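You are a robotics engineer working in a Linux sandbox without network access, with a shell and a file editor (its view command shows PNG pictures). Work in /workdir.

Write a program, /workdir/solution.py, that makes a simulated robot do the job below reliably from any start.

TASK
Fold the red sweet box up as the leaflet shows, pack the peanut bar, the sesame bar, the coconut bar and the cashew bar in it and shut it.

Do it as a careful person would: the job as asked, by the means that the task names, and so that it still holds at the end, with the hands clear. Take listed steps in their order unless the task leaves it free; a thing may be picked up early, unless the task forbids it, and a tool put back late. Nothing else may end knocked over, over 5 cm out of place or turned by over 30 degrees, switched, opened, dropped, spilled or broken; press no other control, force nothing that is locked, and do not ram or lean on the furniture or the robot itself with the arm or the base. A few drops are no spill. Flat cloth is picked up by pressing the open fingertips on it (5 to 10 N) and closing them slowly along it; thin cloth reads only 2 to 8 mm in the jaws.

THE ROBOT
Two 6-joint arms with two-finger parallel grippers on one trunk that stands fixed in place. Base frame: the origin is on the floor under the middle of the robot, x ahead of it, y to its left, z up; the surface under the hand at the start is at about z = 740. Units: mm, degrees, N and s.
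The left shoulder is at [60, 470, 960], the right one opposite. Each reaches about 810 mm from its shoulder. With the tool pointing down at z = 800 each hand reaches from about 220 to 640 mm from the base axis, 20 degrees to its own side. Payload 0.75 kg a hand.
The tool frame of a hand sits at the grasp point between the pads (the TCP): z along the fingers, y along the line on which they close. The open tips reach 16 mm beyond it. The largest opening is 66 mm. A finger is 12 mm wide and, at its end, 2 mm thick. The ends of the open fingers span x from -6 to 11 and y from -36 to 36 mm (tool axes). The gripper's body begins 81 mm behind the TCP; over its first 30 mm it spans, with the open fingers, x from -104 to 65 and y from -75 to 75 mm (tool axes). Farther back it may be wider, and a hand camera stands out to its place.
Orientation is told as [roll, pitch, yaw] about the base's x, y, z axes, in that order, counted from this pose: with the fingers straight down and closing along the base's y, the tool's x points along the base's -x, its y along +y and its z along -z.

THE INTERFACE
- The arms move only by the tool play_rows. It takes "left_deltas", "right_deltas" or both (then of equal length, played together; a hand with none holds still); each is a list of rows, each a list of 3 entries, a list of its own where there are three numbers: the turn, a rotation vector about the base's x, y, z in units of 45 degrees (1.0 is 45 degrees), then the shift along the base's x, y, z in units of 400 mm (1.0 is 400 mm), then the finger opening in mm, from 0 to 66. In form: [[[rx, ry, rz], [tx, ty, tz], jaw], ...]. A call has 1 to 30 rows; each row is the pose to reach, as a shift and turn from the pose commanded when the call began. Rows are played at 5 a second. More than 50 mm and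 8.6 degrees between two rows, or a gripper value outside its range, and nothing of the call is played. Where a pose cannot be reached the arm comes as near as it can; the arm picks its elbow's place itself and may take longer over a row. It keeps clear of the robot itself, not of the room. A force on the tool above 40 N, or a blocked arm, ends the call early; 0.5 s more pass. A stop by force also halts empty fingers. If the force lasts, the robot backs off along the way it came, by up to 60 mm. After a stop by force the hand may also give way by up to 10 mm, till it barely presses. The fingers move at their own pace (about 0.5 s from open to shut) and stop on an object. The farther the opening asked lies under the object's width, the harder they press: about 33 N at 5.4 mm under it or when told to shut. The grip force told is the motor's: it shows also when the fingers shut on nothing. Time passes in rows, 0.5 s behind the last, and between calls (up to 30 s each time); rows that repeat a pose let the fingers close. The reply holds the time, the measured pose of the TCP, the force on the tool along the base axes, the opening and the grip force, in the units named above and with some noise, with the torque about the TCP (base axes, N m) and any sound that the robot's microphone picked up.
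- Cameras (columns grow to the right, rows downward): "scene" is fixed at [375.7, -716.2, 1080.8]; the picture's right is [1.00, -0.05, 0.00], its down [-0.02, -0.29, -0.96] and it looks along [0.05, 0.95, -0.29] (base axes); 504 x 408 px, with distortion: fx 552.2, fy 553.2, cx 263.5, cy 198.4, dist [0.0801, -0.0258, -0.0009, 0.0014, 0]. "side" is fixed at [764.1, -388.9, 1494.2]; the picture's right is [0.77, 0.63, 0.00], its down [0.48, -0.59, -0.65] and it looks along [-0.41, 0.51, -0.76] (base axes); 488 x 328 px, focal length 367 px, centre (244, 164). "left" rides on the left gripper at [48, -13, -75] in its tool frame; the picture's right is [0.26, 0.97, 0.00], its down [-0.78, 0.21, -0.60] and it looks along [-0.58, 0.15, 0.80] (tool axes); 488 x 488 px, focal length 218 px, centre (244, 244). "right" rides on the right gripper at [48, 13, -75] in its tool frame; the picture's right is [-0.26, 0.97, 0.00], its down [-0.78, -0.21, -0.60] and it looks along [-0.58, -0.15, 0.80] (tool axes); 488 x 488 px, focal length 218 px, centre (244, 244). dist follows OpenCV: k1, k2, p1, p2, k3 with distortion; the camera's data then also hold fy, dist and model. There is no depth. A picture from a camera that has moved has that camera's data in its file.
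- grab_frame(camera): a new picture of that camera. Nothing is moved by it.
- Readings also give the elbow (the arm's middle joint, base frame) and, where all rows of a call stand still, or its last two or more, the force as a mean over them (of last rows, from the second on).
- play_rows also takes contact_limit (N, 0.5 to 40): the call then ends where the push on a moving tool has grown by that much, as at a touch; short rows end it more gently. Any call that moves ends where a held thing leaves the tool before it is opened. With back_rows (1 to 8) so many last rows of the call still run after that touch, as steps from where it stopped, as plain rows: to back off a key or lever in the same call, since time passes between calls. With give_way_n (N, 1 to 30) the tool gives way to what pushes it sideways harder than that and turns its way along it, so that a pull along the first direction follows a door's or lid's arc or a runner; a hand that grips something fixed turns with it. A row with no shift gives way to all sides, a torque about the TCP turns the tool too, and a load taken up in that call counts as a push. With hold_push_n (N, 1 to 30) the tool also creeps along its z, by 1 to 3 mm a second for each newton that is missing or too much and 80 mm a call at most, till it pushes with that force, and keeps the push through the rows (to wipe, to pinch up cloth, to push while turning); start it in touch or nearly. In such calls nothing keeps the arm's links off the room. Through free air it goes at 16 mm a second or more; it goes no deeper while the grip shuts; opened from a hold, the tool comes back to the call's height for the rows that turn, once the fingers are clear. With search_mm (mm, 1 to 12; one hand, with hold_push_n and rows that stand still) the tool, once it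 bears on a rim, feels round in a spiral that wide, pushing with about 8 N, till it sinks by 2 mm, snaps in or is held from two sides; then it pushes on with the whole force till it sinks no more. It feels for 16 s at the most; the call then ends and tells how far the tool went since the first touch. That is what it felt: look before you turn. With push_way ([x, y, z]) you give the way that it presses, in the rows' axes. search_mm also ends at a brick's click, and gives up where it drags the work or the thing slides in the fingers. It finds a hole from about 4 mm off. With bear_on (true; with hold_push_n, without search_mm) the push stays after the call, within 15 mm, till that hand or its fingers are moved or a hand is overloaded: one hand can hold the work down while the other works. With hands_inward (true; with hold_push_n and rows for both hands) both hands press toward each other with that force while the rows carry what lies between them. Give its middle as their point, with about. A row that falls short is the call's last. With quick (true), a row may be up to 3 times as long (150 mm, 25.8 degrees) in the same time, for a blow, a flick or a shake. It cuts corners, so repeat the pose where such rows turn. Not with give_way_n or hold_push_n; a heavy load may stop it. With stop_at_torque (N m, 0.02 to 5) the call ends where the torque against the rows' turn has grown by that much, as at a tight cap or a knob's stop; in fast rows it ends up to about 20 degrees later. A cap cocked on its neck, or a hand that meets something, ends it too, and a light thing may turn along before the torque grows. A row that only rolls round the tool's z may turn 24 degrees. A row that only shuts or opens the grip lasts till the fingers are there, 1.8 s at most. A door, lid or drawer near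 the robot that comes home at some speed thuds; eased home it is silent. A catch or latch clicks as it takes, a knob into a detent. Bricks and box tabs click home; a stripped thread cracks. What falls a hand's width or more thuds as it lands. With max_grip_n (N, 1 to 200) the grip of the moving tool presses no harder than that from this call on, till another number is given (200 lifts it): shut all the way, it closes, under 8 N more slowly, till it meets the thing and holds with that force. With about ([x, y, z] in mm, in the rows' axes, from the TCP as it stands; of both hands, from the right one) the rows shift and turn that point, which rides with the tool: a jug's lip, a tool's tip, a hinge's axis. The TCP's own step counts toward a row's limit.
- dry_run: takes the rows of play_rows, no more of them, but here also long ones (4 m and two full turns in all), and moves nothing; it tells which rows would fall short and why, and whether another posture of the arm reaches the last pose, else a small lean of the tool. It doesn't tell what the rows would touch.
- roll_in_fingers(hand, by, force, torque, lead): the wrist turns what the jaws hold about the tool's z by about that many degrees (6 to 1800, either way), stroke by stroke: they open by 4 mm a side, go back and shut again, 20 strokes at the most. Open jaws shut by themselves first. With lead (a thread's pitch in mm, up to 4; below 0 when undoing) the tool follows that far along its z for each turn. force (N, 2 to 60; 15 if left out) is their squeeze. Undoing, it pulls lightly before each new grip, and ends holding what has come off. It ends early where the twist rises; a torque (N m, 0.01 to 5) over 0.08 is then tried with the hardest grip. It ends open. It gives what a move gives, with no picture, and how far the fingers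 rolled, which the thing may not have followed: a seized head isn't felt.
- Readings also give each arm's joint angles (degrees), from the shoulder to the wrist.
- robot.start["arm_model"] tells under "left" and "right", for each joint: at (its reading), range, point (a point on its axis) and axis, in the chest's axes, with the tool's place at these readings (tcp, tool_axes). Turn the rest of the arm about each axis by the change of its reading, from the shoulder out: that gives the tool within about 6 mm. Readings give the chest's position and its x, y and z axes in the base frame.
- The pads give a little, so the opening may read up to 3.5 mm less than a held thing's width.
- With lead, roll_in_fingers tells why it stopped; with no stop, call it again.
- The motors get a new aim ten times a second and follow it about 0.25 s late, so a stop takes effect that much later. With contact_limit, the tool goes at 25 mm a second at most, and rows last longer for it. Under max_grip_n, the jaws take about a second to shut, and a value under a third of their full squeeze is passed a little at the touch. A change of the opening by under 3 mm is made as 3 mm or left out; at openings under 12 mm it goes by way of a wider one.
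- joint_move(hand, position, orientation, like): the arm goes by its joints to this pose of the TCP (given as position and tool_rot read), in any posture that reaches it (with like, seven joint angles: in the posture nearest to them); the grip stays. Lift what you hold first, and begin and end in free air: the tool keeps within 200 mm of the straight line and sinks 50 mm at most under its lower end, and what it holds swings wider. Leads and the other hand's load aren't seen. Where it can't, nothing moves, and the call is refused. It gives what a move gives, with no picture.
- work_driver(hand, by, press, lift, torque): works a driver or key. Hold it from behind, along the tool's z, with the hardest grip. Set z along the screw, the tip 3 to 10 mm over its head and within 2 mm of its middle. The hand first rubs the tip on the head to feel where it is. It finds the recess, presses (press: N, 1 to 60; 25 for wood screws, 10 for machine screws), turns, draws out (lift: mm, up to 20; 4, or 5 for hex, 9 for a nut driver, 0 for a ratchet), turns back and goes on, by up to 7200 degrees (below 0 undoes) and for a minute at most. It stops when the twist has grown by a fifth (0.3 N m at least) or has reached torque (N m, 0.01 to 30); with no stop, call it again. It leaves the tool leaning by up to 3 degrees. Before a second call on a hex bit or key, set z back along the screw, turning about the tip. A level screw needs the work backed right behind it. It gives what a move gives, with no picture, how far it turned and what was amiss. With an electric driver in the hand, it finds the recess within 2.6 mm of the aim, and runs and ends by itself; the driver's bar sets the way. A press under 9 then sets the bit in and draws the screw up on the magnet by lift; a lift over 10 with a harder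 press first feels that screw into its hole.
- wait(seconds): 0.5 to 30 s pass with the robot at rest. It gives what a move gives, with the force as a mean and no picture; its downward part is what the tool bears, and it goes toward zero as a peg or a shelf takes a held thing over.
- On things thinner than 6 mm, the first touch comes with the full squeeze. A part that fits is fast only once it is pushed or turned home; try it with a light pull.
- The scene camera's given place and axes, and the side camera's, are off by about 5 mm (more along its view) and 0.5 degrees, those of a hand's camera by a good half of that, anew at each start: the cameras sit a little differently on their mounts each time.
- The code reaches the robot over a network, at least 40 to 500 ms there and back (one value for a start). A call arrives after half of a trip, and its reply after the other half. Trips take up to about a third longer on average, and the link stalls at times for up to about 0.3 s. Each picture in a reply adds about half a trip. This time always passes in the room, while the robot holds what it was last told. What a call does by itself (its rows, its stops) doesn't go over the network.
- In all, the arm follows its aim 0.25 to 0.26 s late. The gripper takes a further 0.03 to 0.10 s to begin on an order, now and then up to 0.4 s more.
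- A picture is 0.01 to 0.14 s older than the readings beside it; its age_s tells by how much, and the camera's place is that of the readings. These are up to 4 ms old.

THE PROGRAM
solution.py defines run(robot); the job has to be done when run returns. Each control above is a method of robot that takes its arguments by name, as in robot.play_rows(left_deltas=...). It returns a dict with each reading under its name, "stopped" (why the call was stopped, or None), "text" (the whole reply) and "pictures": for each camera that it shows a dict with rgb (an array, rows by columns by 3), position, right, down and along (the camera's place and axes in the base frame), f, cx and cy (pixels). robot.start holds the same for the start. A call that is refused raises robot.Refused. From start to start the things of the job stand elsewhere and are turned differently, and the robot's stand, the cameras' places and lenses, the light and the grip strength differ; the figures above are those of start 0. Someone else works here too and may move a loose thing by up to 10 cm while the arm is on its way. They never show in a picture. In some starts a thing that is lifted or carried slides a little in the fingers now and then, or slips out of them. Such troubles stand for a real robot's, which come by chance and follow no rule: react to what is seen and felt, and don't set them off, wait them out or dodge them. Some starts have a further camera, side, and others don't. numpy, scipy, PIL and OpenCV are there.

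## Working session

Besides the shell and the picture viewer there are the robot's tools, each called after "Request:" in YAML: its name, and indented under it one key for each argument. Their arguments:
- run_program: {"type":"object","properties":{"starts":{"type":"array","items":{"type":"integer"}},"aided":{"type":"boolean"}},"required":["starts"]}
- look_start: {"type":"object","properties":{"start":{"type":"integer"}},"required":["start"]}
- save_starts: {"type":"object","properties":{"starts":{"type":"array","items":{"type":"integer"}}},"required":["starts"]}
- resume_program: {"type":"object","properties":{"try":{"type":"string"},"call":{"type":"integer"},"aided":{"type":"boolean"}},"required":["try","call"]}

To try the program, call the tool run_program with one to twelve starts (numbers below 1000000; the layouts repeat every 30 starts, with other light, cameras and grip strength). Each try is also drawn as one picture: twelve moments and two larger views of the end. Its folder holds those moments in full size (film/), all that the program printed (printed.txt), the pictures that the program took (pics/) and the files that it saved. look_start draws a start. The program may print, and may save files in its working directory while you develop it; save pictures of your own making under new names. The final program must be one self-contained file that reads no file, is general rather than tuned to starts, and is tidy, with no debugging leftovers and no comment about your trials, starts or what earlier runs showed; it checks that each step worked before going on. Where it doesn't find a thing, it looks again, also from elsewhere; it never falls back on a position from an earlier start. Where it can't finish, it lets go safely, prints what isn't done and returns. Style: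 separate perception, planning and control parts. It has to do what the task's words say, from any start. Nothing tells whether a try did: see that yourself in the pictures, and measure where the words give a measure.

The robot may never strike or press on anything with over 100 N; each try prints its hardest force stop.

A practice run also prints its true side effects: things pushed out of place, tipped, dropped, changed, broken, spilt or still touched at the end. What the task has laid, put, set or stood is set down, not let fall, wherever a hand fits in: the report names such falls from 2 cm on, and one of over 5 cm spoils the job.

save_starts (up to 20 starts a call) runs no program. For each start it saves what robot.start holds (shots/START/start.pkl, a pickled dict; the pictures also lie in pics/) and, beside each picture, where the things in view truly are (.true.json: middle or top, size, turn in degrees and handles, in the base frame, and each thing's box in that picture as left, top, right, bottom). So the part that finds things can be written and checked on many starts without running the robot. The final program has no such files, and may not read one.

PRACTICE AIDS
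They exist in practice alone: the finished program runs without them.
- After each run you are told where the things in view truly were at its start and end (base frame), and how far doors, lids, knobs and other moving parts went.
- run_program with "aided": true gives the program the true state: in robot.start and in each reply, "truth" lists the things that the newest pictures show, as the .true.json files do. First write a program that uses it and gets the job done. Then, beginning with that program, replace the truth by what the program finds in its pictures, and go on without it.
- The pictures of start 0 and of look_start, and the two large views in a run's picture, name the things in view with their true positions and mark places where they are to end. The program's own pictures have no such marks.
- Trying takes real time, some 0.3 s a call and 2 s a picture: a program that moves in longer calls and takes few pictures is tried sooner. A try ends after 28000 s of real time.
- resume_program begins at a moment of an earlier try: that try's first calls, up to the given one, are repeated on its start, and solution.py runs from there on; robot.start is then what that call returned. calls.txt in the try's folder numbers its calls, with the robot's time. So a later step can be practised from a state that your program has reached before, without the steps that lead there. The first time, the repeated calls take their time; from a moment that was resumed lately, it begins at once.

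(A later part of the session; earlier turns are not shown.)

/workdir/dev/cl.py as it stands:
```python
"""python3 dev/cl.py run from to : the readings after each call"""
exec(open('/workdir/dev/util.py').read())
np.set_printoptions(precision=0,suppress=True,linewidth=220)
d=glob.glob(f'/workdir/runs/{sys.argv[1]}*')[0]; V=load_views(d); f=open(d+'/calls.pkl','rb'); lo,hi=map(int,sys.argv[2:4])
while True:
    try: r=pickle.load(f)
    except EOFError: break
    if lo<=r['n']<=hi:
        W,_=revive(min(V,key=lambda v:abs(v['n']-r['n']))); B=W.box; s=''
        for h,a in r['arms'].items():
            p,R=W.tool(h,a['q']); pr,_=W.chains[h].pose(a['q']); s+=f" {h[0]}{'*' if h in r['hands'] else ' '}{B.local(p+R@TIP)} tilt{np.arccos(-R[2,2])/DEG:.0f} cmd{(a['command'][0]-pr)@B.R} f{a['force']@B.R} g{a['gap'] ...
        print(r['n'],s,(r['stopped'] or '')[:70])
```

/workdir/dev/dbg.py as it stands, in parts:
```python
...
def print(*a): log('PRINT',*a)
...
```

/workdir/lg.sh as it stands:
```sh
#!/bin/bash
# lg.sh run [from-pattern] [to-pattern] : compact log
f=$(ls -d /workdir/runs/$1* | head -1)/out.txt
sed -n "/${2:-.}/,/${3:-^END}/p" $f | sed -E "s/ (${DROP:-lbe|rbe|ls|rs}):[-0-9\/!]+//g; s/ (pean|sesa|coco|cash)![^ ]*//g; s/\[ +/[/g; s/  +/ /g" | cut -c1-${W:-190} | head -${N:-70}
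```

```bash
cd /workdir; grep errors runs/056_start40/out.txt; N=60 W=210 DROP="lbe|rbe|lfe|rfe|ls|rs" ./lg.sh 056_start40 "=== 6" "=== 9"; python3 dev/cl.py 056_start40 368 380;  python3 dev/cl.py 056_start40 488 502
```

```text
  errors [-0.1  0.1 -0.6  3.3 -2.6  0.9] [-0.6 -0.1  0.2 -0.1  0.9 -0.1]
=== 6 tip_base n=315 t=621 cpu=42
315 >> carry [376. 25. -83.]
 321 follow r[-61 57 27] e[0 0 1] p[0 0 0] f[-7 -14 3] g2 box(374,30,-82) TILT1
329 look m806 box(376,27,-83)/(375,31,-82) pean?
329 >> tip_base 0
 341 follow r[0 -101 66] e[1 0 0] p[0 0 1] f[24 -12 -1] g2 front:33 box(374,40,-82) TILT33
 342 dwell r[0 -100 66] e[0 1 0] p[0 0 1] f[12 -5 0] g0 front:2 back:-1 box(375,29,-82) TILT2
 !slip 343
 346 follow r[24 -97 27] e[-1 3 6] p[0 0 0] f[-6 4 -1] g0 front:8 box(374,32,-82)
354 look m583 front:8/8 box(361,26,-82)/(360,30,-81) pean?
=== 7 crease_inner_wall n=354 t=700 cpu=47
354 >> carry [376. 25. -83.]
 361 follow r[2 -85 25] e[1 2 -1] p[0 0 0] f[14 -8 1] g2 front:8 box(376,28,-82)
367 look m591 front:8/8 box(378,23,-83)/(376,27,-82) pean?
367 >> crease_inner_wall 0
 !call 377 stopped in row 5 (left hand): the force on the tool passed its limit at 48 N (the readings []
PRINT Trouble in crease_inner_wall: stopped in row 5 (left hand): the force on the tool passed its limit at 48 N (the readings are from after the stop); the commanded pose is now the measured one
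387 look m622 front:10/8 inner:-3/0 box(377,22,-83)/(375,26,-82) pean?
396 look+ m857 front:9/8 box(376,22,-83)/(375,26,-82) pean?
396 >> crease_inner_wall 0
 !call 406 stopped in row 6 (left hand): the force on the tool passed its limit at 40 N (the readings []
PRINT Trouble in crease_inner_wall: stopped in row 6 (left hand): the force on the tool passed its limit at 40 N (the readings are from after the stop); the commanded pose is now the measured one
416 look m639 front:10/8 inner:-3/0 box(375,21,-83)/(373,25,-82) pean?
425 look+ m844 front:9/8 inner:-2/0 box(375,21,-83)/(373,25,-82) pean?
425 >> crease_inner_wall 0
 !call 436 stopped in row 5 (left hand): the force on the tool passed its limit at 43 N (the readings []
PRINT Trouble in crease_inner_wall: stopped in row 5 (left hand): the force on the tool passed its limit at 43 N (the readings are from after the stop); the commanded pose is now the measured one
446 look m655 front:9/8 inner:-3/0 box(374,19,-83)/(372,23,-82) pean?
455 look+ m846 front:9/8 inner:-2/0 box(374,19,-83)/(372,23,-82) pean?
455 >> crease_inner_wall 0
 !call 465 stopped in row 5 (left hand): the force on the tool passed its limit at 47 N (the readings []
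PRINT Trouble in crease_inner_wall: stopped in row 5 (left hand): the force on the tool passed its limit at 47 N (the readings are from after the stop); the commanded pose is now the measured one
475 look m651 front:10/8 inner:-3/0 box(371,17,-83)/(369,20,-82) pean?
484 look+ m879 front:9/8 inner:-2/0 box(371,17,-83)/(369,20,-82) pean?
484 >> crease_inner_wall 0
 493 follow l[-109 0 56] e[3 0 -1] p[0 0 0] f[5 3 1] g4 front:17 top:4 inner:5 back:11 box(369,19,-82) TILT11
 494 follow top:1 inner:126 box(368,21,-82)
 495 dwell inner:127 box(368,21,-82)
 496 follow l[-91 0 46] e[-5 0 -2] p[3 0 -1] f[-28 -9 4] g2 front:35 top:3 inner:85 back:2 box(368,21,-82) TILT2
 497 dwell l[-91 0 45] e[-4 0 -2] p[3 0 -1] f[-20 -6 4] g2 front:37 top:3 inner:84 back:2 box(368,21,-82) TILT2
 498 follow l[-104 -1 32] e[0 -1 -3] p[0 0 0] f[12 6 0] g2 front:22 top:2 inner:74 box(368,21,-82)
503 look m323 front:14/17 top:20/1 inner:63/74! box(371,17,-83)/(368,21,-82) pean? cash?
=== 8 raise_front n=503 t=981 cpu=70
503 >> raise_front 0
 514 follow l[-94 0 4] e[0 0 -1] p[0 0 0] f[-6 -5 4] g66 front:17 top:1 inner:74 box(367,19,-82)
 515 drive1 l[-87 0 18] e[-2 -1 -4] p[3 0 0] f[-4 0 -9] g66 front:34 top:1 inner:74 box(367,19,-82)
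 516 drive1 l[-81 0 22] e[-2 -1 -5] p[6 0 -1] f[-6 0 -8] g66 front:45 top:1 inner:74 box(367,19,-82)
 517 drive1 l[-73 0 27] e[-2 -1 -4] p[8 0 -2] f[-14 -5 2] g66 front:62 top:1 inner:74 box(367,19,-82)
 518 drive1 l[-64 0 30] e[2 -1 -2] p[10 0 -3] f[-13 -3 3] g66 front:83 top:1 inner:74 box(367,19,-82)
 519 dwell l[-62 0 31] e[3 -1 -1] p[10 0 -3] f[-8 0 2] g66 front:87 top:1 inner:74 box(367,19,-82)
 520 follow l[-91 0 22] e[0 1 0] p[0 0 0] f[7 6 -9] g66 front:49 top:1 inner:74 box(367,19,-82)
525 look m200 front:48/49 top:16/1 inner:60/74 box(370,14,-83)/(367,19,-82) pean? cash?
=== 9 lock_front n=525 t=1023 cpu=72
368  l [-208.    7.  153.] tilt30 cmd[ 4.  4. 10.] f[-1. -1. -0.] g66 r*[107.  -2.  33.] tilt38 cmd[-4.  8. 15.] f[-1.  1. -2.] g0 
371  l [-210.    5.  153.] tilt30 cmd[4. 4. 9.] f[-0. -0. -1.] g66 r*[88.  0. 11.] tilt38 cmd[-5.  7. 15.] f[ 1. -2.  0.] g0 
372  l [-210.    5.  153.] tilt30 cmd[4. 4. 9.] f[-0. -1. -0.] g66 r*[87.  1.  4.] tilt38 cmd[  6.  -8. -18.] f[ 2. -3. 24.] g0 
373  l*[-151.    0.   14.] tilt44 cmd[10.  4.  9.] f[-13. -10.  10.] g30 r [87.  1.  4.] tilt38 cmd[  6.  -8. -18.] f[ 2. -2. 25.] g0 
374  l*[-145.    1.   14.] tilt44 cmd[8. 3. 9.] f[-10.  -6.   9.] g30 r [87.  1.  4.] tilt38 cmd[  6.  -8. -18.] f[ 3. -3. 25.] g0 
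375  l*[-145.    1.   14.] tilt44 cmd[7. 3. 8.] f[-6. -2.  6.] g30 r [87.  1.  4.] tilt38 cmd[  6.  -8. -18.] f[ 2. -2. 26.] g0 
376  l*[-145.    1.   14.] tilt44 cmd[6. 3. 8.] f[-5. -5.  8.] g30 r [87.  1.  4.] tilt38 cmd[  6.  -8. -18.] f[ 4. -3. 26.] g0 
377  l*[-141.    4.   14.] tilt44 cmd[32. -4. 44.] f[ 2.  1. -0.] g30 r [87.  1.  4.] tilt38 cmd[  6.  -8. -18.] f[ 3. -4.  3.] g0 stopped in row 5 (left hand): the force on the tool passed its limit a
378  l [-141.    4.   14.] tilt44 cmd[8. 4. 9.] f[ 1. -0. -0.] g30 r*[88.  1.  4.] tilt38 cmd[  6.  -9. -10.] f[-5.  6. 13.] g0 
379  l*[-175.    2.   45.] tilt44 cmd[ 9.  5. 10.] f[-0.  2. -1.] g48 r [88.  1.  4.] tilt38 cmd[  6.  -9. -10.] f[-5.  5. 14.] g0 
380  l [-174.    2.   45.] tilt44 cmd[ 9.  5. 10.] f[ 0.  1. -2.] g48 r*[117.  -3.  40.] tilt38 cmd[-5.  6. 18.] f[-2.  3. -3.] g0 
488  l [-206.    4.  150.] tilt29 cmd[23.  5. 10.] f[ 1. -1. -1.] g66 r*[87. -2.  9.] tilt38 cmd[-6. 10. 23.] f[-1.  1. -1.] g0 
489  l [-206.    4.  150.] tilt29 cmd[23.  5. 10.] f[ 1. -1. -1.] g66 r*[88. -1.  8.] tilt38 cmd[-7. 10. 25.] f[-0.  2. -4.] g0 
490  l [-206.    4.  150.] tilt29 cmd[23.  5. 10.] f[ 1. -1. -1.] g66 r*[88.  0. 10.] tilt38 cmd[-7.  9. 24.] f[-1.  3. -2.] g0 
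491  l [-206.    4.  151.] tilt29 cmd[23.  5. 10.] f[ 0.  0. -0.] g66 r*[88.  2.  3.] tilt38 cmd[ 4. -5. -7.] f[ 5. -7. 25.] g0 
492  l*[-146.   -0.   14.] tilt44 cmd[24.  6. 10.] f[-2. -2.  3.] g30 r [88.  2.  3.] tilt38 cmd[ 5. -5. -7.] f[ 5. -6. 25.] g0 
493  l*[-109.   -0.   56.] tilt44 cmd[19.  3.  6.] f[5. 3. 1.] g4 r [88.  2.  3.] tilt38 cmd[ 5. -5. -7.] f[ 4. -6. 27.] g0 
494  l*[-102.    0.   12.] tilt38 cmd[ 12.   5. -10.] f[-3. -3. 22.] g2 r [87.  2.  3.] tilt38 cmd[ 6. -5. -7.] f[ 2. -3. 24.] g0 
495  l [-102.    0.   12.] tilt38 cmd[ 12.   5. -10.] f[-0. -0. 21.] g2 r [87.  2.  3.] tilt38 cmd[ 6. -5. -7.] f[ 3. -3. 25.] g0 
496  l*[-92.   0.  46.] tilt35 cmd[34. -3. 11.] f[-28.  -9.   5.] g2 r [87.  2.  3.] tilt38 cmd[ 5. -5. -7.] f[ 4. -4. 25.] g0 
497  l [-91.   0.  46.] tilt35 cmd[34. -3. 11.] f[-20.  -7.   4.] g2 r [87.  2.  3.] tilt38 cmd[ 5. -5. -7.] f[ 4. -4. 25.] g0 
498  l*[-104.   -1.   32.] tilt8 cmd[26.  7. 20.] f[12.  7.  0.] g2 r [87.  2.  3.] tilt38 cmd[ 5. -5. -7.] f[ 4. -4. 25.] g0 
499  l*[-95.  -1.  78.] tilt8 cmd[23.  6. 16.] f[11.  6. -1.] g30 r [87.  2.  3.] tilt38 cmd[ 6. -5. -7.] f[ 3. -4. 25.] g0 
501  l*[-205.    4.  152.] tilt30 cmd[22.  7. 10.] f[-2. -6. -2.] g66 r [87.  2.  3.] tilt38 cmd[ 6. -5. -7.] f[ 3. -3. 24.] g0 
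```

```bash
cd /workdir; for s in 32 33 35 36 37 41 43 44 49 54 58; do echo "== $s"; N=4 W=210 DROP="lbe|rbe|lfe|rfe|ls|rs" ./lg.sh 056_start$s ">> crease_inner" "=== 8"; done
```

```text
== 32
298 >> crease_inner_wall 0
 309 follow l[-108 0 56] e[3 0 1] p[0 0 0] f[6 5 0] g2 front:20 top:7 inner:8 back:11 box(380,27,-83) TILT11
 310 follow l[-107 -1 8] e[-6 -1 -5] p[-5 0 -17] f[-5 -4 20] g2 top:2 inner:127 box(379,29,-82)
 311 dwell l[-107 -1 8] e[-6 -1 -5] p[-5 0 -17] f[-3 -3 19] g2 top:1 inner:129 box(379,29,-82)
== 33
301 >> crease_inner_wall 0
 311 follow l[-107 0 56] e[4 1 2] p[0 0 0] f[5 3 0] g2 front:20 top:7 inner:7 back:11 box(377,22,-82) TILT11
 312 follow l[-106 0 9] e[-4 0 -5] p[-5 0 -17] f[-4 -4 19] g2 top:2 inner:127 box(376,24,-82)
 313 dwell l[-106 0 8] e[-4 0 -5] p[-5 0 -17] f[-2 -2 18] g2 inner:128 box(376,24,-82)
== 35
398 >> crease_inner_wall 0
 409 follow l[-109 0 54] e[1 1 0] p[0 0 0] f[5 2 0] g4 front:20 top:3 inner:4 back:11 box(375,24,-82) TILT11
 410 follow l[-106 0 9] e[-5 0 -5] p[-5 0 -17] f[-2 -3 17] g2 top:2 inner:126 box(374,26,-82)
 411 dwell l[-106 0 9] e[-5 0 -5] p[-5 0 -17] f[0 -2 16] g2 top:1 inner:127 box(374,26,-82)
== 36
344 >> crease_inner_wall 0
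 353 follow l[-109 0 55] e[2 0 0] p[0 0 0] f[5 3 1] g2 front:19 top:7 inner:8 back:10 box(378,26,-83) TILT10
 354 follow l[-105 0 9] e[-4 0 -5] p[-4 0 -17] f[-3 -4 19] g2 top:2 inner:126 box(377,28,-82)
 355 dwell l[-105 0 8] e[-4 0 -5] p[-4 0 -17] f[0 -2 19] g2 inner:128 box(377,28,-82)
== 37
360 >> crease_inner_wall 0
 370 follow l[-108 0 56] e[3 1 2] p[0 0 0] f[6 2 1] g2 front:20 top:7 inner:8 back:11 box(376,20,-84) TILT11
 371 follow l[-106 0 8] e[-5 0 -5] p[-4 0 -17] f[-3 -4 18] g2 top:2 inner:126 box(375,22,-84)
 372 dwell l[-106 0 8] e[-5 0 -6] p[-4 0 -17] f[-1 -3 17] g2 top:1 inner:128 box(375,22,-84)
== 41
288 >> crease_inner_wall 0
 298 follow l[-110 0 53] e[0 -1 -1] p[0 0 0] f[3 0 0] g4 front:19 top:4 inner:4 back:10 box(381,22,-83) TILT10
 299 follow l[-104 -1 10] e[-2 -2 -3] p[-5 0 -17] f[-3 -4 18] g2 top:1 inner:126 box(380,24,-83)
 300 dwell l[-104 -1 10] e[-2 -2 -3] p[-5 0 -17] f[0 -1 17] g2 inner:128 box(380,24,-83)
== 43
382 >> crease_inner_wall 0
 391 follow l[-109 0 55] e[2 1 1] p[0 0 0] f[5 3 1] g4 front:20 top:3 inner:4 back:11 box(378,32,-82) TILT11
 392 follow l[-106 0 9] e[-4 -1 -5] p[-4 0 -17] f[-5 -5 16] g2 top:2 inner:126 box(377,34,-82)
 393 dwell l[-106 0 8] e[-4 -1 -5] p[-4 0 -17] f[0 -3 16] g2 top:2 inner:127 box(377,34,-82)
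== 44
276 >> crease_inner_wall 0
 !slip 286
 288 follow l[-109 0 55] e[1 0 0] p[0 0 0] f[9 10 -9] g4 front:19 top:4 inner:4 back:10 box(372,25,-83) TILT10
 289 follow inner:128 box(371,26,-82)
== 49
249 >> crease_inner_wall 0
 258 follow l[-109 0 55] e[2 1 1] p[0 0 0] f[6 3 2] g2 front:20 top:7 inner:8 back:10 box(376,28,-82) TILT10
 259 follow l[-104 0 9] e[-3 -1 -4] p[-5 0 -17] f[-4 -4 20] g2 top:1 inner:127 box(375,29,-82)
 260 dwell l[-104 0 9] e[-3 -1 -4] p[-5 0 -17] f[-1 -2 19] g2 inner:128 box(375,29,-82)
== 54
328 >> crease_inner_wall 0
 338 follow l[-111 0 54] e[0 0 0] p[0 0 0] f[3 2 1] g4 front:20 top:3 inner:4 back:10 box(375,23,-84) TILT10
 339 follow top:1 inner:127 box(374,25,-84)
 340 dwell inner:129 box(374,25,-84)
== 58
296 >> crease_inner_wall 0
 306 follow l[-109 1 55] e[2 1 1] p[0 0 0] f[4 2 2] g4 front:20 top:3 inner:4 back:11 box(374,27,-82) TILT11
 307 follow l[-107 0 9] e[-5 1 -5] p[-5 0 -17] f[-6 -4 19] g2 top:1 inner:127 box(373,30,-82)
 308 dwell l[-107 0 9] e[-5 1 -5] p[-5 0 -17] f[-2 -3 18] g2 inner:128 box(373,30,-82)
```

```bash
cd /workdir; for s in 58 33; do N=24 W=210 DROP="lbe|rbe" ./lg.sh 056_start$s "=== 2" "=== 5"; done; for s in 32 33 35 36 37 41 43 44 49 54 58; do N=40 W=210 DROP="lbe|rbe|lfe|rfe|ls|rs" ./lg.sh 056_start$s ">> tip_base" "=== 7" | grep look; done
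```

```text
=== 2 raise_side right n=124 t=210 cpu=21
124 >> raise_side right 0
 135 follow r[-1 -79 21] e[-2 0 0] p[0 4 -5] f[-8 -14 17] g65 ls:10 rs:143 rfe:-15 box(342,-55,-2)
 136 dwell r[-1 -77 19] e[-1 1 -1] p[0 4 -5] f[-6 -10 12] g66 ls:10 rs:148 rfe:-32 box(342,-55,-2)
 137 follow r[0 -115 29] e[0 1 -1] p[0 0 0] f[6 4 -7] g66 ls:10 rs:87 rfe:-15 box(342,-55,-2)
146 look m934 ls:10/10 rs:86/87 rfe:-15/-15 box(344,-56,-2)/(341,-54,-2)
=== 3 raise_side left n=146 t=258 cpu=23
146 >> raise_side left 0
 154 follow l[-3 79 20] e[-4 1 -1] p[0 -4 -5] f[-14 25 21] g66 ls:144 lfe:-18 rs:87 rfe:-15 box(341,-54,-2)
 155 dwell l[-4 76 16] e[-4 -2 -5] p[0 -4 -5] f[-4 12 10] g66 ls:154 lfe:-58 rs:87 rfe:-15 box(341,-54,-2)
 156 follow l[-1 113 28] e[-1 -4 -2] p[0 0 0] f[6 -7 -6] g66 ls:91 lfe:-30 rs:87 rfe:-15 box(341,-54,-2)
165 look m920 ls:95/91 lfe:-30/-30 rs:86/87 rfe:-14/-15 box(343,-60,-2)/(340,-56,-2)
=== 4 fold_ears left n=165 t=302 cpu=26
165 >> carry [338. -42. 0.]
 172 follow r[-1 -86 25] e[1 -1 -1] p[0 0 0] f[-7 -7 1] g2 ls:91 lfe:-30 rs:86 rfe:-15 box(335,-40,-0)
179 look m704 ls:95/91 lfe:-30/-30 rs:89/86 rfe:-15/-15 box(338,-42,-0)/(335,-40,-0)
179 >> fold_ears left 0
 191 follow l[-38 79 22] e[-2 2 2] p[0 0 1] f[5 -10 0] g2 ls:93 lfe:133 rs:86 rfe:-15 box(336,-38,-0)
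 192 dwell l[-37 80 22] e[-1 2 2] p[0 0 1] f[1 -5 0] g2 ls:93 lfe:135 rs:86 rfe:-15 box(337,-38,-0)
 193 follow l[-57 71 22] e[8 3 2] p[0 0 1] f[9 -14 0] g4 ls:92 lfe:92 rs:86 rfe:-15 box(337,-38,-0)
 208 follow l[40 78 24] e[4 1 3] p[0 0 1] f[11 -15 -2] g2 ls:92 lfe:79 rs:86 rfe:-15 box(337,-39,-0)
 209 dwell l[39 78 24] e[3 1 3] p[0 0 1] f[8 -9 -6] g2 ls:92 lfe:79 rs:86 rfe:-15 box(337,-39,-0)
 210 follow l[67 70 24] e[2 2 4] p[0 0 1] f[-3 5 4] g2 ls:92 lfe:79 rs:86 rfe:-15 box(337,-39,-0)
219 look m794 ls:92/91 lfe:80/79 rs:90/86 rfe:-16/-15 box(339,-43,-1)/(336,-40,-0)
=== 2 raise_side right n=146 t=266 cpu=22
146 >> raise_side right 0
 155 follow r[-2 -78 22] e[-3 0 1] p[0 4 -5] f[-10 -18 20] g66 ls:11 rs:143 rfe:-16 box(344,-54,1)
 156 dwell r[-2 -76 19] e[-3 2 -2] p[0 4 -5] f[-5 -10 11] g66 ls:11 rs:150 rfe:-43 box(344,-54,1)
 157 follow r[-1 -115 28] e[-2 1 -1] p[0 0 0] f[6 3 -8] g66 ls:11 rs:88 rfe:-21 box(345,-54,1)
166 look m931 ls:12/11 rs:87/88 rfe:-20/-21 box(343,-49,0)/(344,-53,-0)
=== 3 raise_side left n=166 t=313 cpu=25
166 >> raise_side left 0
 176 follow l[-3 79 20] e[-3 1 -1] p[0 -4 -5] f[-10 17 18] g66 ls:141 lfe:-12 rs:88 rfe:-21 box(344,-53,1)
 177 dwell l[-3 78 18] e[-3 -1 -2] p[0 -4 -5] f[-5 12 12] g66 ls:147 lfe:-29 rs:88 rfe:-21 box(344,-53,-0)
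 178 follow l[0 116 28] e[-1 0 -1] p[0 0 0] f[6 -8 -6] g66 ls:86 lfe:-13 rs:88 rfe:-21 box(344,-53,-0)
187 look m876 ls:85/86 lfe:-12/-13 rs:89/88 rfe:-19/-21 box(344,-51,1)/(344,-53,-0) pean?
=== 4 fold_ears left n=187 t=364 cpu=28
187 >> fold_ears left 0
 199 follow l[-36 82 24] e[0 2 0] p[0 0 1] f[6 -10 -2] g2 r[27 -21 7] e[2 2 3] p[0 0 -17] f[-5 -7 29] g0 ls:86 lfe:135 rs:88 rfe:-21 box(345,-52,1)
 200 dwell l[-36 83 24] e[0 2 0] p[0 0 1] f[4 -7 -4] g2 r[27 -21 7] e[2 2 3] p[0 0 -17] f[-4 -5 29] g0 ls:86 lfe:136 rs:88 rfe:-21 box(346,-52,1)
 201 follow l[-63 73 25] e[2 2 0] p[0 0 1] f[5 -10 -4] g2 r[27 -21 7] e[2 2 3] p[0 0 -17] f[-3 -6 29] g0 ls:86 lfe:80 rs:88 rfe:-21 box(346,-52,1)
 215 follow l[37 83 24] e[1 2 -1] p[0 0 1] f[12 -14 -6] g2 r[-22 -21 7] e[2 3 3] p[0 0 -17] f[-4 -7 30] g0 ls:86 lfe:80 rs:88 rfe:-21 box(346,-51,1)
 216 dwell l[37 84 24] e[1 3 -1] p[0 0 1] f[8 -8 -8] g2 r[-22 -21 7] e[2 3 3] p[0 0 -17] f[-4 -8 30] g0 ls:85 lfe:80 rs:88 rfe:-21 box(346,-50,1)
 217 follow l[65 75 24] e[0 3 -1] p[0 0 1] f[-13 17 0] g2 r[-22 -21 7] e[2 3 3] p[0 0 -17] f[-4 -7 29] g0 ls:85 lfe:80 rs:88 rfe:-21 box(346,-50,1)
226 look m821 ls:86/85 lfe:81/80 rs:88/88 rfe:-19/-21 box(344,-48,1)/(345,-51,1) pean?
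=== 5 fold_ears right n=226 t=474 cpu=31
298 look m647 front:17/16 box(377,24,-83)/(380,27,-83)
301 look m659 front:17/15 box(377,26,-82)/(377,23,-83) pean?
398 look m666 front:18/16 box(375,24,-83)/(374,24,-82)
344 look m787 front:17/16 box(376,27,-83)/(378,27,-83) coco?
360 look m773 front:18/16 box(375,24,-84)/(375,21,-84) coco?
288 look m779 front:18/16 box(376,22,-83)/(380,23,-83) pean? coco?
382 look m746 front:18/16 box(379,29,-83)/(377,32,-82)
276 look m668 front:17/16 box(377,25,-83)/(372,25,-83)
249 look m642 front:17/16 box(378,26,-83)/(376,28,-82) pean? sesa?
328 look m655 front:18/16 box(377,23,-84)/(374,24,-84) sesa?
296 look m796 front:17/15 box(377,24,-83)/(373,28,-82)
```

```bash
cd /workdir; for s in 43 44; do N=14 W=210 DROP="lbe|rbe|lfe|rfe|ls|rs|front|top|inner|lw|rw|flap" ./lg.sh 056_start$s "=== 16" "=== 17"; done;  N=40 W=210 ./lg.sh 056_start40 "=== 1 " "=== 2"
```

```text
=== 16 pack n=625 t=1242 cpu=70
625 >> move_bar peanut bar
 639 follow r[6 60 8] e[1 -1 -2] p[0 0 -2] f[7 -6 4] g34 back:39 lid:6 box(341,-1,-82)
645 look m384 back:43/39 lid:2/6 box(345,-5,-82)/(344,-1,-82)
645 >> move_bar sesame bar
 !slip 653
PRINT Trouble in move_bar: the sesame bar slipped from the fingers
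660 look m373 back:41/39 lid:4/6 box(345,-5,-82)/(344,-1,-82) sesa?
669 survey {'pean': (406, -2, 740, 98), 'sesa': (444, -229, 740, 13), 'coco': (402, 279, 740, 0), 'cash': (505, 207, 740, 150)}
669 >> move_bar sesame bar
 680 follow r[5 -63 6] e[2 -2 -3] p[0 0 -2] f[7 -5 9] g34 back:39 lid:6 box(344,-1,-82)
688 look m416 back:39/39 lid:7/6 box(343,-6,-83)/(342,-2,-82)
688 >> move_bar coconut bar
 702 follow l[0 20 9] e[0 0 0] p[0 0 -2] f[-8 -4 7] g34 back:39 box(342,-2,-82)
=== 16 pack n=536 t=1066 cpu=62
536 >> move_bar peanut bar
 !slip 543
PRINT Trouble in move_bar: the peanut bar slipped from the fingers
551 look m430 back:35/39 lid:15/10 box(338,-4,-83)/(332,-2,-83) pean? coco?
560 survey {'pean': (354, 283, 740, 1), 'sesa': (510, 205, 740, 43), 'coco': (398, -334, 740, 164), 'cash': (274, -256, 740, 119)}
560 >> move_bar peanut bar
 573 follow l[1 62 9] e[-1 0 -1] p[0 0 -2] f[2 1 3] g34 back:39 box(332,-2,-83)
581 look m574 back:36/39 lid:14/10 box(338,-3,-83)/(332,-2,-83) pean?
590 survey {'pean': (398, 3, 740, 96), 'sesa': (510, 204, 740, 43), 'coco': (398, -334, 740, 164), 'cash': (274, -256, 740, 119)}
590 >> move_bar sesame bar
 605 follow l[4 -60 10] e[2 2 1] p[0 0 -2] f[0 0 4] g34 back:39 lid:10 box(332,-2,-83)
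613 look m545 back:34/39 lid:16/10! box(338,-4,-83)/(332,-2,-83)
613 >> move_bar coconut bar
=== 1 break_edges n=23 t=38 cpu=8
23 >> park sesame bar
 37 follow l[348 -67 5] e[1 1 -1] p[0 0 -2] f[-1 -1 4] g34 box(439,-52,114)
45 look m804 box(442,-58,114)/(439,-52,114) pean?
45 >> park coconut bar
 60 follow r[-131 230 7] e[1 -2 0] p[0 0 -2] f[-1 6 7] g34 box(439,-52,114)
66 look m656 box(442,-58,114)/(439,-52,114) pean?
66 >> drag [338. -42. 0.]
83 look m763 box(422,-58,81)/(420,-52,82) pean?
83 >> drag [338. -42. 0.]
101 look m861 box(431,-66,64)/(429,-60,65) pean?
101 >> drag [338. -42. 0.]
120 look m798 box(389,-65,31)/(388,-60,32) pean?
120 >> drag [338. -42. 0.]
137 look m777 box(369,-59,17)/(367,-54,17) pean?
137 >> drag [338. -42. 0.]
155 look m797 box(356,-53,11)/(356,-50,11) pean?
155 >> drag [338. -42. 0.]
173 look m768 box(345,-42,5)/(345,-39,6) pean?
173 >> break_edges 0
 189 dwell l[-3 137 20] e[-4 0 -1] p[0 -11 -3] f[-4 19 3] g66 r[-1 -136 19] e[-2 0 -2] p[0 11 -3] f[-5 -17 3] g66 box(345,-38,6)
197 look m818 box(346,-42,5)/(346,-38,6) pean?
=== 2 raise_side right n=197 t=320 cpu=30
```

```bash
cd /workdir; python3 dev/cl.py 056_start43 646 655 | cut -c1-230; python3 dev/cl.py 056_start44 538 545 | cut -c1-230; grep -A3 "slip 653" runs/056_start43/out.txt | cut -c1-200;  python3 - <<'E'
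import json,glob
for s in range(30):
    for f in glob.glob(f'/workdir/shots/{s}/pics/*scene.true.json')+glob.glob(f'/workdir/shots/{s}/*scene.true.json'):
        d=json.load(open(f)); T=d if isinstance(d,list) else d.get('things',d)
        print(s,[ (t['name'][:4],[int(x) for x in t['centre'][:2]],int(t['yaw']+(90 if 'box' in t['name'] else 0))) for t in T if t['name']=='red sweet box' or 'bar' in t['name']]); break
E
```

```text
646  l [-203.   15.  182.] tilt30 cmd[ 8.  4. 16.] f[-0. -0.  0.] g66 r*[308.  79.  50.] tilt0 cmd[-4.  9. 19.] f[-2.  6. -1.] g52 
649  l [-204.   14.  182.] tilt30 cmd[ 8.  4. 16.] f[-0. -1. -1.] g66 r*[306.  71.   6.] tilt0 cmd[-4. 10. 20.] f[ 1. -4. -2.] g52 
650  l [-204.   14.  182.] tilt30 cmd[ 8.  4. 16.] f[ 0.  0. -0.] g66 r*[306.  73.   7.] tilt0 cmd[-4.  9. 19.] f[ 0.  1. -3.] g52 
651  l [-204.   14.  182.] tilt30 cmd[ 8.  4. 16.] f[-0.  0. -0.] g66 r*[306.  72.   8.] tilt0 cmd[-4. 11. 23.] f[-1.  7. -1.] g34 
652  l [-204.   14.  182.] tilt30 cmd[ 8.  4. 16.] f[-0.  1.  1.] g66 r*[306.  73.  34.] tilt0 cmd[-4.  9. 18.] f[-0.  2. -1.] g34 
653  l [-204.   14.  182.] tilt30 cmd[ 8.  4. 16.] f[ 1.  1. -0.] g66 r*[287.  75. 229.] tilt0 cmd[-296. -138. -139.] f[-3. 11.  3.] g18 stopped in row 7 (left hand): the held thing left the tool; the comman
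654  l [-204.   14.  182.] tilt30 cmd[ 9.  4. 17.] f[-0. -0. -1.] g66 r*[ -2. -67.  69.] tilt1 cmd[-4. 12. 20.] f[-1. -1.  1.] g0 
655  l [-204.   14.  182.] tilt30 cmd[ 9.  4. 17.] f[ 0. -1. -0.] g66 r*[  4. -60.  65.] tilt0 cmd[-7. 10. 20.] f[ 4. -2. -1.] g0 
540  l*[-281.   49.    5.] tilt12 cmd[ 8. 10. 17.] f[-2. -3. -1.] g52 r [271. -44. 185.] tilt30 cmd[-3.  7. 15.] f[-0.  0.  0.] g66 
541  l*[-280.   51.    8.] tilt12 cmd[ 7.  8. 16.] f[-4. -3. -0.] g52 r [271. -44. 185.] tilt30 cmd[-3.  7. 15.] f[-0. -0.  0.] g66 
542  l*[-279.   53.    9.] tilt12 cmd[ 9. 10. 20.] f[-0. -0.  0.] g34 r [271. -44. 185.] tilt30 cmd[-3.  7. 15.] f[0. 1. 1.] g66 
543  l*[-279.   52.   32.] tilt12 cmd[ 6.  7. 18.] f[3. 4. 0.] g18 r [271. -44. 185.] tilt30 cmd[-3.  7. 15.] f[-0. -0.  1.] g66 stopped in row 5 (left hand): the held thing left the tool; the comman
544  l*[-281.   49.   31.] tilt12 cmd[ 8. 10. 19.] f[ 4.  4. -3.] g0 r [271. -44. 185.] tilt30 cmd[-3.  7. 15.] f[-0.  0.  0.] g66 
545  l*[ 0. 64. 67.] tilt15 cmd[ 8.  7. 17.] f[ 0. -1.  4.] g0 r [271. -44. 185.] tilt30 cmd[-3.  7. 15.] f[-0. -1. -0.] g66 
  !slip 653
PRINT Trouble in move_bar: the sesame bar slipped from the fingers
660 look m373  front:89/89 top:86/89 inner:93/90 back:41/39 lid:4/6 flap:61/56 ls:92 lfe:90/90 lbe:85 lw:101/94! rs:93/90 rfe:90/90 rbe:87/86 rw:97/98 box(345,-5,-82)/(344,-1,-82) sesa?
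669 survey {'pean': (406, -2, 740, 98), 'sesa': (444, -229, 740, 13), 'coco': (402, 279, 740, 0), 'cash': (505, 207, 740, 150)}
0 [('red ', [389, 110], 20), ('pean', [467, 295], -4), ('sesa', [582, 400], -69), ('coco', [348, -155], 168), ('cash', [483, -179], -119)]
1 [('red ', [365, 93], -11), ('pean', [340, 356], 173), ('sesa', [462, 325], -95), ('coco', [343, -159], -91), ('cash', [431, -179], -107)]
2 [('red ', [380, -21], -1), ('pean', [338, 253], -105), ('sesa', [489, 209], 85), ('coco', [281, -263], 62), ('cash', [376, -287], 52)]
3 [('red ', [359, 85], -2), ('pean', [429, 305], -80), ('sesa', [528, 328], 161), ('coco', [351, -112], 160), ('cash', [455, -186], 124)]
4 [('red ', [355, 31], 38), ('pean', [275, 224], -10), ('sesa', [330, 362], -143), ('coco', [242, -190], 16), ('cash', [519, -247], -169)]
5 [('red ', [342, 26], -28), ('pean', [287, 240], -145), ('sesa', [533, 224], 130), ('coco', [378, -285], -30), ('cash', [479, -199], -173)]
6 [('red ', [346, 89], -28), ('pean', [360, 399], 79), ('sesa', [237, 364], 91), ('coco', [307, -167], 125), ('cash', [420, -109], 132)]
7 [('red ', [363, 121], -19), ('pean', [457, 369], 82), ('sesa', [279, 307], -139), ('coco', [277, -192], -19), ('cash', [454, -88], -159)]
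8 [('red ', [413, 86], -67), ('pean', [277, 374], -94), ('sesa', [458, 350], 40), ('coco', [417, -222], 44), ('cash', [270, -119], -73)]
9 [('red ', [366, 148], -37), ('pean', [487, 382], 98), ('sesa', [329, 418], -82), ('coco', [301, -80], 129), ('cash', [527, -116], 160)]
10 [('red ', [439, -52], 114), ('pean', [255, 286], -76), ('sesa', [358, 290], -111), ('coco', [302, -238], -32), ('cash', [592, -231], -11)]
11 [('red ', [350, 56], -22), ('pean', [228, 425], -170), ('sesa', [326, 358], 84), ('coco', [252, -176], 35), ('cash', [499, -181], 161)]
12 [('red ', [353, 50], -16), ('pean', [467, 269], -23), ('sesa', [563, 250], 79), ('coco', [259, -171], -124), ('cash', [601, -224], -32)]
13 [('red ', [322, 28], -29), ('pean', [273, 272], -132), ('sesa', [438, 254], 137), ('coco', [405, -243], 150), ('cash', [490, -216], -82)]
14 [('red ', [292, -32], 8), ('pean', [351, 216], 150), ('sesa', [505, 207], 44), ('coco', [395, -333], -15), ('cash', [296, -227], -158)]
15 [('red ', [316, 74], 12), ('pean', [336, 349], -173), ('sesa', [290, 230], 8), ('coco', [233, -205], -91), ('cash', [518, -223], 142)]
16 [('red ', [354, 118], -27), ('pean', [350, 354], -126), ('sesa', [484, 291], -177), ('coco', [344, -213], 170), ('cash', [346, -130], -176)]
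17 [('red ', [400, -85], 24), ('pean', [541, 119], -174), ('sesa', [338, 170], -6), ('coco', [338, -301], 26), ('cash', [452, -342], -92)]
18 [('red ', [378, 71], -15), ('pean', [356, 250], 42), ('sesa', [327, 336], -171), ('coco', [567, -181], 64), ('cash', [423, -250], 42)]
19 [('red ', [346, 94], -13), ('pean', [307, 366], -149), ('sesa', [524, 387], 27), ('coco', [266, -166], 133), ('cash', [385, -153], -150)]
20 [('red ', [349, -66], -1), ('pean', [324, 150], 127), ('sesa', [482, 143], 12), ('coco', [248, -299], 162), ('cash', [486, -267], -126)]
21 [('red ', [370, 122], -6), ('pean', [362, 367], 115), ('sesa', [544, 317], 98), ('coco', [533, -137], -133), ('cash', [328, -146], 170)]
22 [('red ', [367, -60], 16), ('pean', [573, 139], 95), ('sesa', [425, 207], -116), ('coco', [319, -379], 85), ('cash', [394, -279], -164)]
23 [('red ', [305, 6], -31), ('pean', [573, 299], 36), ('sesa', [274, 286], 118), ('coco', [321, -261], -129), ('cash', [513, -170], -12)]
24 [('red ', [308, 132], -34), ('pean', [291, 320], 14), ('sesa', [498, 399], -92), ('coco', [528, -86], -143), ('cash', [359, -91], -90)]
25 [('red ', [351, 44], -16), ('pean', [271, 308], 120), ('sesa', [324, 227], -2), ('coco', [281, -261], 153), ('cash', [391, -201], -151)]
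26 [('red ', [320, 53], -17), ('pean', [361, 262], -164), ('sesa', [473, 351], -124), ('coco', [241, -235], 88), ('cash', [370, -224], -135)]
27 [('red ', [351, -10], 7), ('pean', [474, 266], 141), ('sesa', [295, 314], 171), ('coco', [263, -213], -154), ('cash', [411, -240], -114)]
28 [('red ', [345, 121], 5), ('pean', [269, 333], 171), ('sesa', [532, 318], -118), ('coco', [284, -104], 104), ('cash', [482, -112], 136)]
29 [('red ', [348, 6], -7), ('pean', [595, 330], -68), ('sesa', [360, 319], -43), ('coco', [364, -196], 11), ('cash', [492, -260], 110)]
```

```bash
cd /workdir; grep -n "^def \|^class \|    def " src/20_perception.py; sed -n '/^def bar_/,$p;' src/20_perception.py | head -5; sed -n '/^def find_bar/,$p' src/20_perception.py | head -130
```

```text
3:class View:
6:    def __init__(self, name, picture):
27:    def silhouette(self, parts):
36:    def cover(self, parts):
41:    def project(self, points):
52:    def rays(self, pixels):
58:    def shows(self, points, pixels, border=3):
62:    def read(self, image, points):
67:    def colours(self):
75:    def slope(self, points, normals):
81:def sample(image, pixels):
85:def across(view, points, tangents, inward):
95:def steepest_fall(profiles, allowed, steps, least):
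106:def search_lines(pixels, normals, reach):
111:def in_sight(box, view, points):
118:def rim_axes(box):
125:def outline_edges(box, view, reach):
150:def cut_rims(box, view):
164:def rim_edges(box, view, reach):
177:def finger_edges(view, p, R, reach):
196:def find_blank(views):
219:def agreement(box, views, rims=False):
230:def search_place(box, views):
243:def displaced(box, views):
249:def search_angles(box, views, names):
256:    def worth(state):
267:def flap_tucked(box, view):
269:    def shades(u, w):
280:def bar_pattern():
290:def tint(view, name):
298:def find_bar(views, name, near=None, least=0.4):
302:    def matches(bar):
305:    def refine(first):
308:        def moved(by):
315:    def candidate(floor, cell=3.0):
336:def on_table(views, points, middle):
349:def bare_table(views, points, middle):
360:class World:
367:    def __init__(self, chains):
376:    def box(self):
379:    def slot(self, name):
383:    def expect(self, name, value, spread):
390:    def spread(self, name):
393:    def tool(self, hand, q):
400:    def joints(self, hand, p, R, near):
407:    def parts(self, hand, q, gap):
413:    def place(self, view, jitter=np.zeros(6)):
430:    def assume(self, box, names=(), shift=5.0):
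437:    def calibrate(self, blanks, scene, views):
449:    def align(self, hand, views):
454:        def worth(errors):
465:    def update(self, views, names):
491:    def absorb(self, views, reaches=(8, 5, 3, 3), fingers=False, jitter=1.0):
516:    def _match(self, box, view, reach, fingers):
527:    def _tool_of(self, view):
532:    def _linearise(self, box, view, D, edges, tips, size, own):
def bar_pattern():
    """Points over a bar's top, with weights that favour colour round the label and none on it."""
    points = lattice(np.arange(-40, 40.1, 2), np.arange(-16, 16.1, 2), BAR[2]).reshape(-1, 3)
    label = np.linalg.norm(np.maximum(np.abs(points[:, :2]) - (LABEL / 2 - 6), 0), axis=1) < 6.5
    return points, np.where(label, -0.5 / label.sum(), 0.5 / (~label).sum())
def find_bar(views, name, near=None, least=0.4):
    """The bar of this name as these views show it, or None.  near is where it should be, which is tried first."""
    tints = [tint(view, name) for view in views]

    def matches(bar):
        return vec(*[view.read(image, BAR_TOP @ bar.R.T + bar.p) @ BAR_WEIGHTS for view, image in zip(views, tints)])

    def refine(first):
        sharp = vec(*[min(2, view.focal[0] / np.linalg.norm(view.eye - first.p)) ** 2 for view in views])

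        def moved(by):
            return Bar(*first.p + vec(*by[:2], 0), first.yaw + by[2])

        bar = moved(minimize(lambda by: -matches(moved(by)) @ sharp / sharp.max(), np.zeros(3), method="Nelder-Mead",
                             options={"initial_simplex": np.eye(4, 3) * vec(4, 4, 6), "xatol": 0.2, "fatol": 0.002}).x)
        return matches(bar).max(), bar

    def candidate(floor, cell=3.0):
        table = lattice(np.arange(150, 720, cell), np.arange(-650, 650, cell), floor + BAR[2])
        votes = np.float32(sum(np.maximum(view.read(image, table), 0) for view, image in zip(views, tints)))
        best = (-np.inf,)
        for yaw in range(0, 180, 12):
            pattern = np.zeros((33, 33), np.float32)
            column, row = np.int32(np.round((BAR_TOP @ turn((0, 0, yaw)).T)[:, :2] / cell) + 16).T
            np.add.at(pattern, (row, column), BAR_WEIGHTS)
            score = cv2.filter2D(votes, -1, pattern, borderType=cv2.BORDER_CONSTANT)
            k = np.unravel_index(score.argmax(), score.shape)
            best = max(best, (score[k], *table[k][:2], floor, yaw))
        return Bar(*best[1:])

    found = [refine(near)] if near else []
    for floor in (TABLE, TABLE + CARD + BAR[2]):
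        if not found or max(match for match, _ in found) < 0.65:
            found.append(refine(candidate(floor)))
    match, bar = max(found, key=lambda pair: pair[0] + 0.1 * (pair is found[0]))
    return bar if match > least else None


def on_table(views, points, middle):
    """Which points of this lattice lie within the straight lines that bound the table around y = middle."""
    square, x, y = np.ones((5, 5), np.uint8), points[0, :, 0], points[:, 0, 1]
    weights = [view.read(cv2.dilate(view.clear, square), points) for view in views]
    steps = [view.read(cv2.morphologyEx(np.log(view.light + 8), cv2.MORPH_GRADIENT, square), points) for view in views]
    edges = (weights * np.minimum(steps, 0.3)).sum(0) / (sum(weights) + 0.3)
    lines = cv2.morphologyEx(edges, cv2.MORPH_TOPHAT, np.ones((9, 9), np.uint8))
    ends = y[(np.percentile(lines[:, (x > 280) & (x < 560)], 30, axis=1) > 0.045) & (np.abs(y - middle) > 200)]
    between = (y > max(ends[ends < middle], default=-np.inf)) & (y < min(ends[ends > middle], default=np.inf))
    front = max(x[(np.percentile(lines[between], 45, axis=0) > 0.06) & (x < 280)], default=0)
    return between[:, None] & (x > front)


def bare_table(views, points, middle):
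    """Which points of this lattice some view shows as bare table: grey, evenly lit and free of edges."""
    bare = np.zeros(points.shape[:-1], bool)
    for view in views:
        _, saturation, brightness = view.colours()
        rough = cv2.morphologyEx(brightness, cv2.MORPH_GRADIENT, np.ones((5, 5), np.uint8))
        grey = (saturation < 0.14) & (brightness > 0.55) & (brightness < 1.8) & (rough < 0.18 * brightness)
        bare |= view.read(np.float32(grey), points) > 0.9
    return bare & on_table(views, points, middle)


class World:
    """One Gaussian estimate of the arms' reading errors, the cameras' mounts and the box."""

    ARM_SPREAD = [1.2, 0.8, 0.8, 2.8, 1.8, 3.0] + [2.5] * 3 + [0.3] * 3 + [3.0] * 3 + [0.3] * 3
    PART = {"left": slice(0, 18), "right": slice(18, 36), "scene": slice(36, 42), "side": slice(42, 48),
            "box": slice(48, 53 + len(PANELS))}

    def __init__(self, chains):
        self.chains = chains
        fixed = [6.0] * 3 + [0.5] * 3
        spread = self.ARM_SPREAD * 2 + fixed * 2 + [20, 20, 0.1, 0.05, 0.05, 5] + [0.3] * (len(PANELS) - 1)
        self.x = np.zeros(len(spread))
        self.x[self.PART["box"].start + 2] = TABLE
        self.cov = np.diag(np.square(spread))

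    @property
    def box(self):
        return Box(self.x[self.PART["box"]])

    def slot(self, name):
        pose = {"x": 0, "y": 1, "z": 2, "roll": 3, "pitch": 4, "yaw": 5}
        return self.PART["box"].start + (pose[name] if name in pose else 5 + INDEX[name])

    def expect(self, name, value, spread):
        """Forget what was known of one number of the box and take this guess for it."""
        i = self.slot(name)
        self.cov[i, :] = self.cov[:, i] = 0
        self.cov[i, i] = spread ** 2
        self.x[i] = value

    def spread(self, name):
        return np.sqrt(self.cov[self.slot(name), self.slot(name)])

    def tool(self, hand, q):
        """True pose of the TCP at these joint readings."""
        x, shoulder = self.x[self.PART[hand]], self.chains[hand].points[1]
        p, R = self.chains[hand].pose(q + x[:6])
        stand = turn(x[9:12])
        return stand @ (p - shoulder) + shoulder + x[6:9], stand @ R

    def joints(self, hand, p, R, near):
        """Joint readings at which the TCP truly has this pose, and by how much they miss it."""
        x, shoulder = self.x[self.PART[hand]], self.chains[hand].points[1]
        stand = turn(x[9:12]).T
        q, miss = self.chains[hand].solve(stand @ (p - x[6:9] - shoulder) + shoulder, stand @ R, near + x[:6])
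        return q - x[:6], miss

    def parts(self, hand, q, gap):
        """Clouds of points that span the fingers, the blocks of the hand, the forearm and the upper arm."""
        (p, R), joints = self.tool(hand, q), self.chains[hand].frames(q + self.x[self.PART[hand]][:6])[2]
        return [part @ R.T + p for part in hand_parts(gap)] + [
            np.vstack([joints[a] + 45 * BALL, joints[b] + 45 * BALL]) for a, b in ((4, 3), (3, 2), (2, 1))]

    def place(self, view, jitter=np.zeros(6)):
        """Put the view's camera at its best estimate; returns how that depends on the unknowns."""
        part, D = self.PART[view.name], np.zeros((6, len(self.x)))
        x = self.x[part]
        if view.name in HANDS:
            p, R = self.tool(view.name, view.q)
            offset, axes = camera_mount(view.name)
            view.eye, view.R = p + R @ (offset + x[12:15]), R @ turn(x[15:18]) @ axes
            chain, zero = self.chains[view.name], np.zeros((3, 3))
            D[:, part] = np.hstack([chain.jacobian(view.q + x[:6], view.eye), np.block(
                [[np.eye(3), -skew(view.eye - chain.points[1]) * DEG, R, zero], [zero, np.eye(3), zero, R]])])
        else:
            view.eye, view.R = view.told_eye + x[:3], turn(x[3:]) @ view.told_R
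            D[:, part] = np.eye(6)
        view.eye, view.R = view.eye + jitter[:3], turn(jitter[3:]) @ view.R
```

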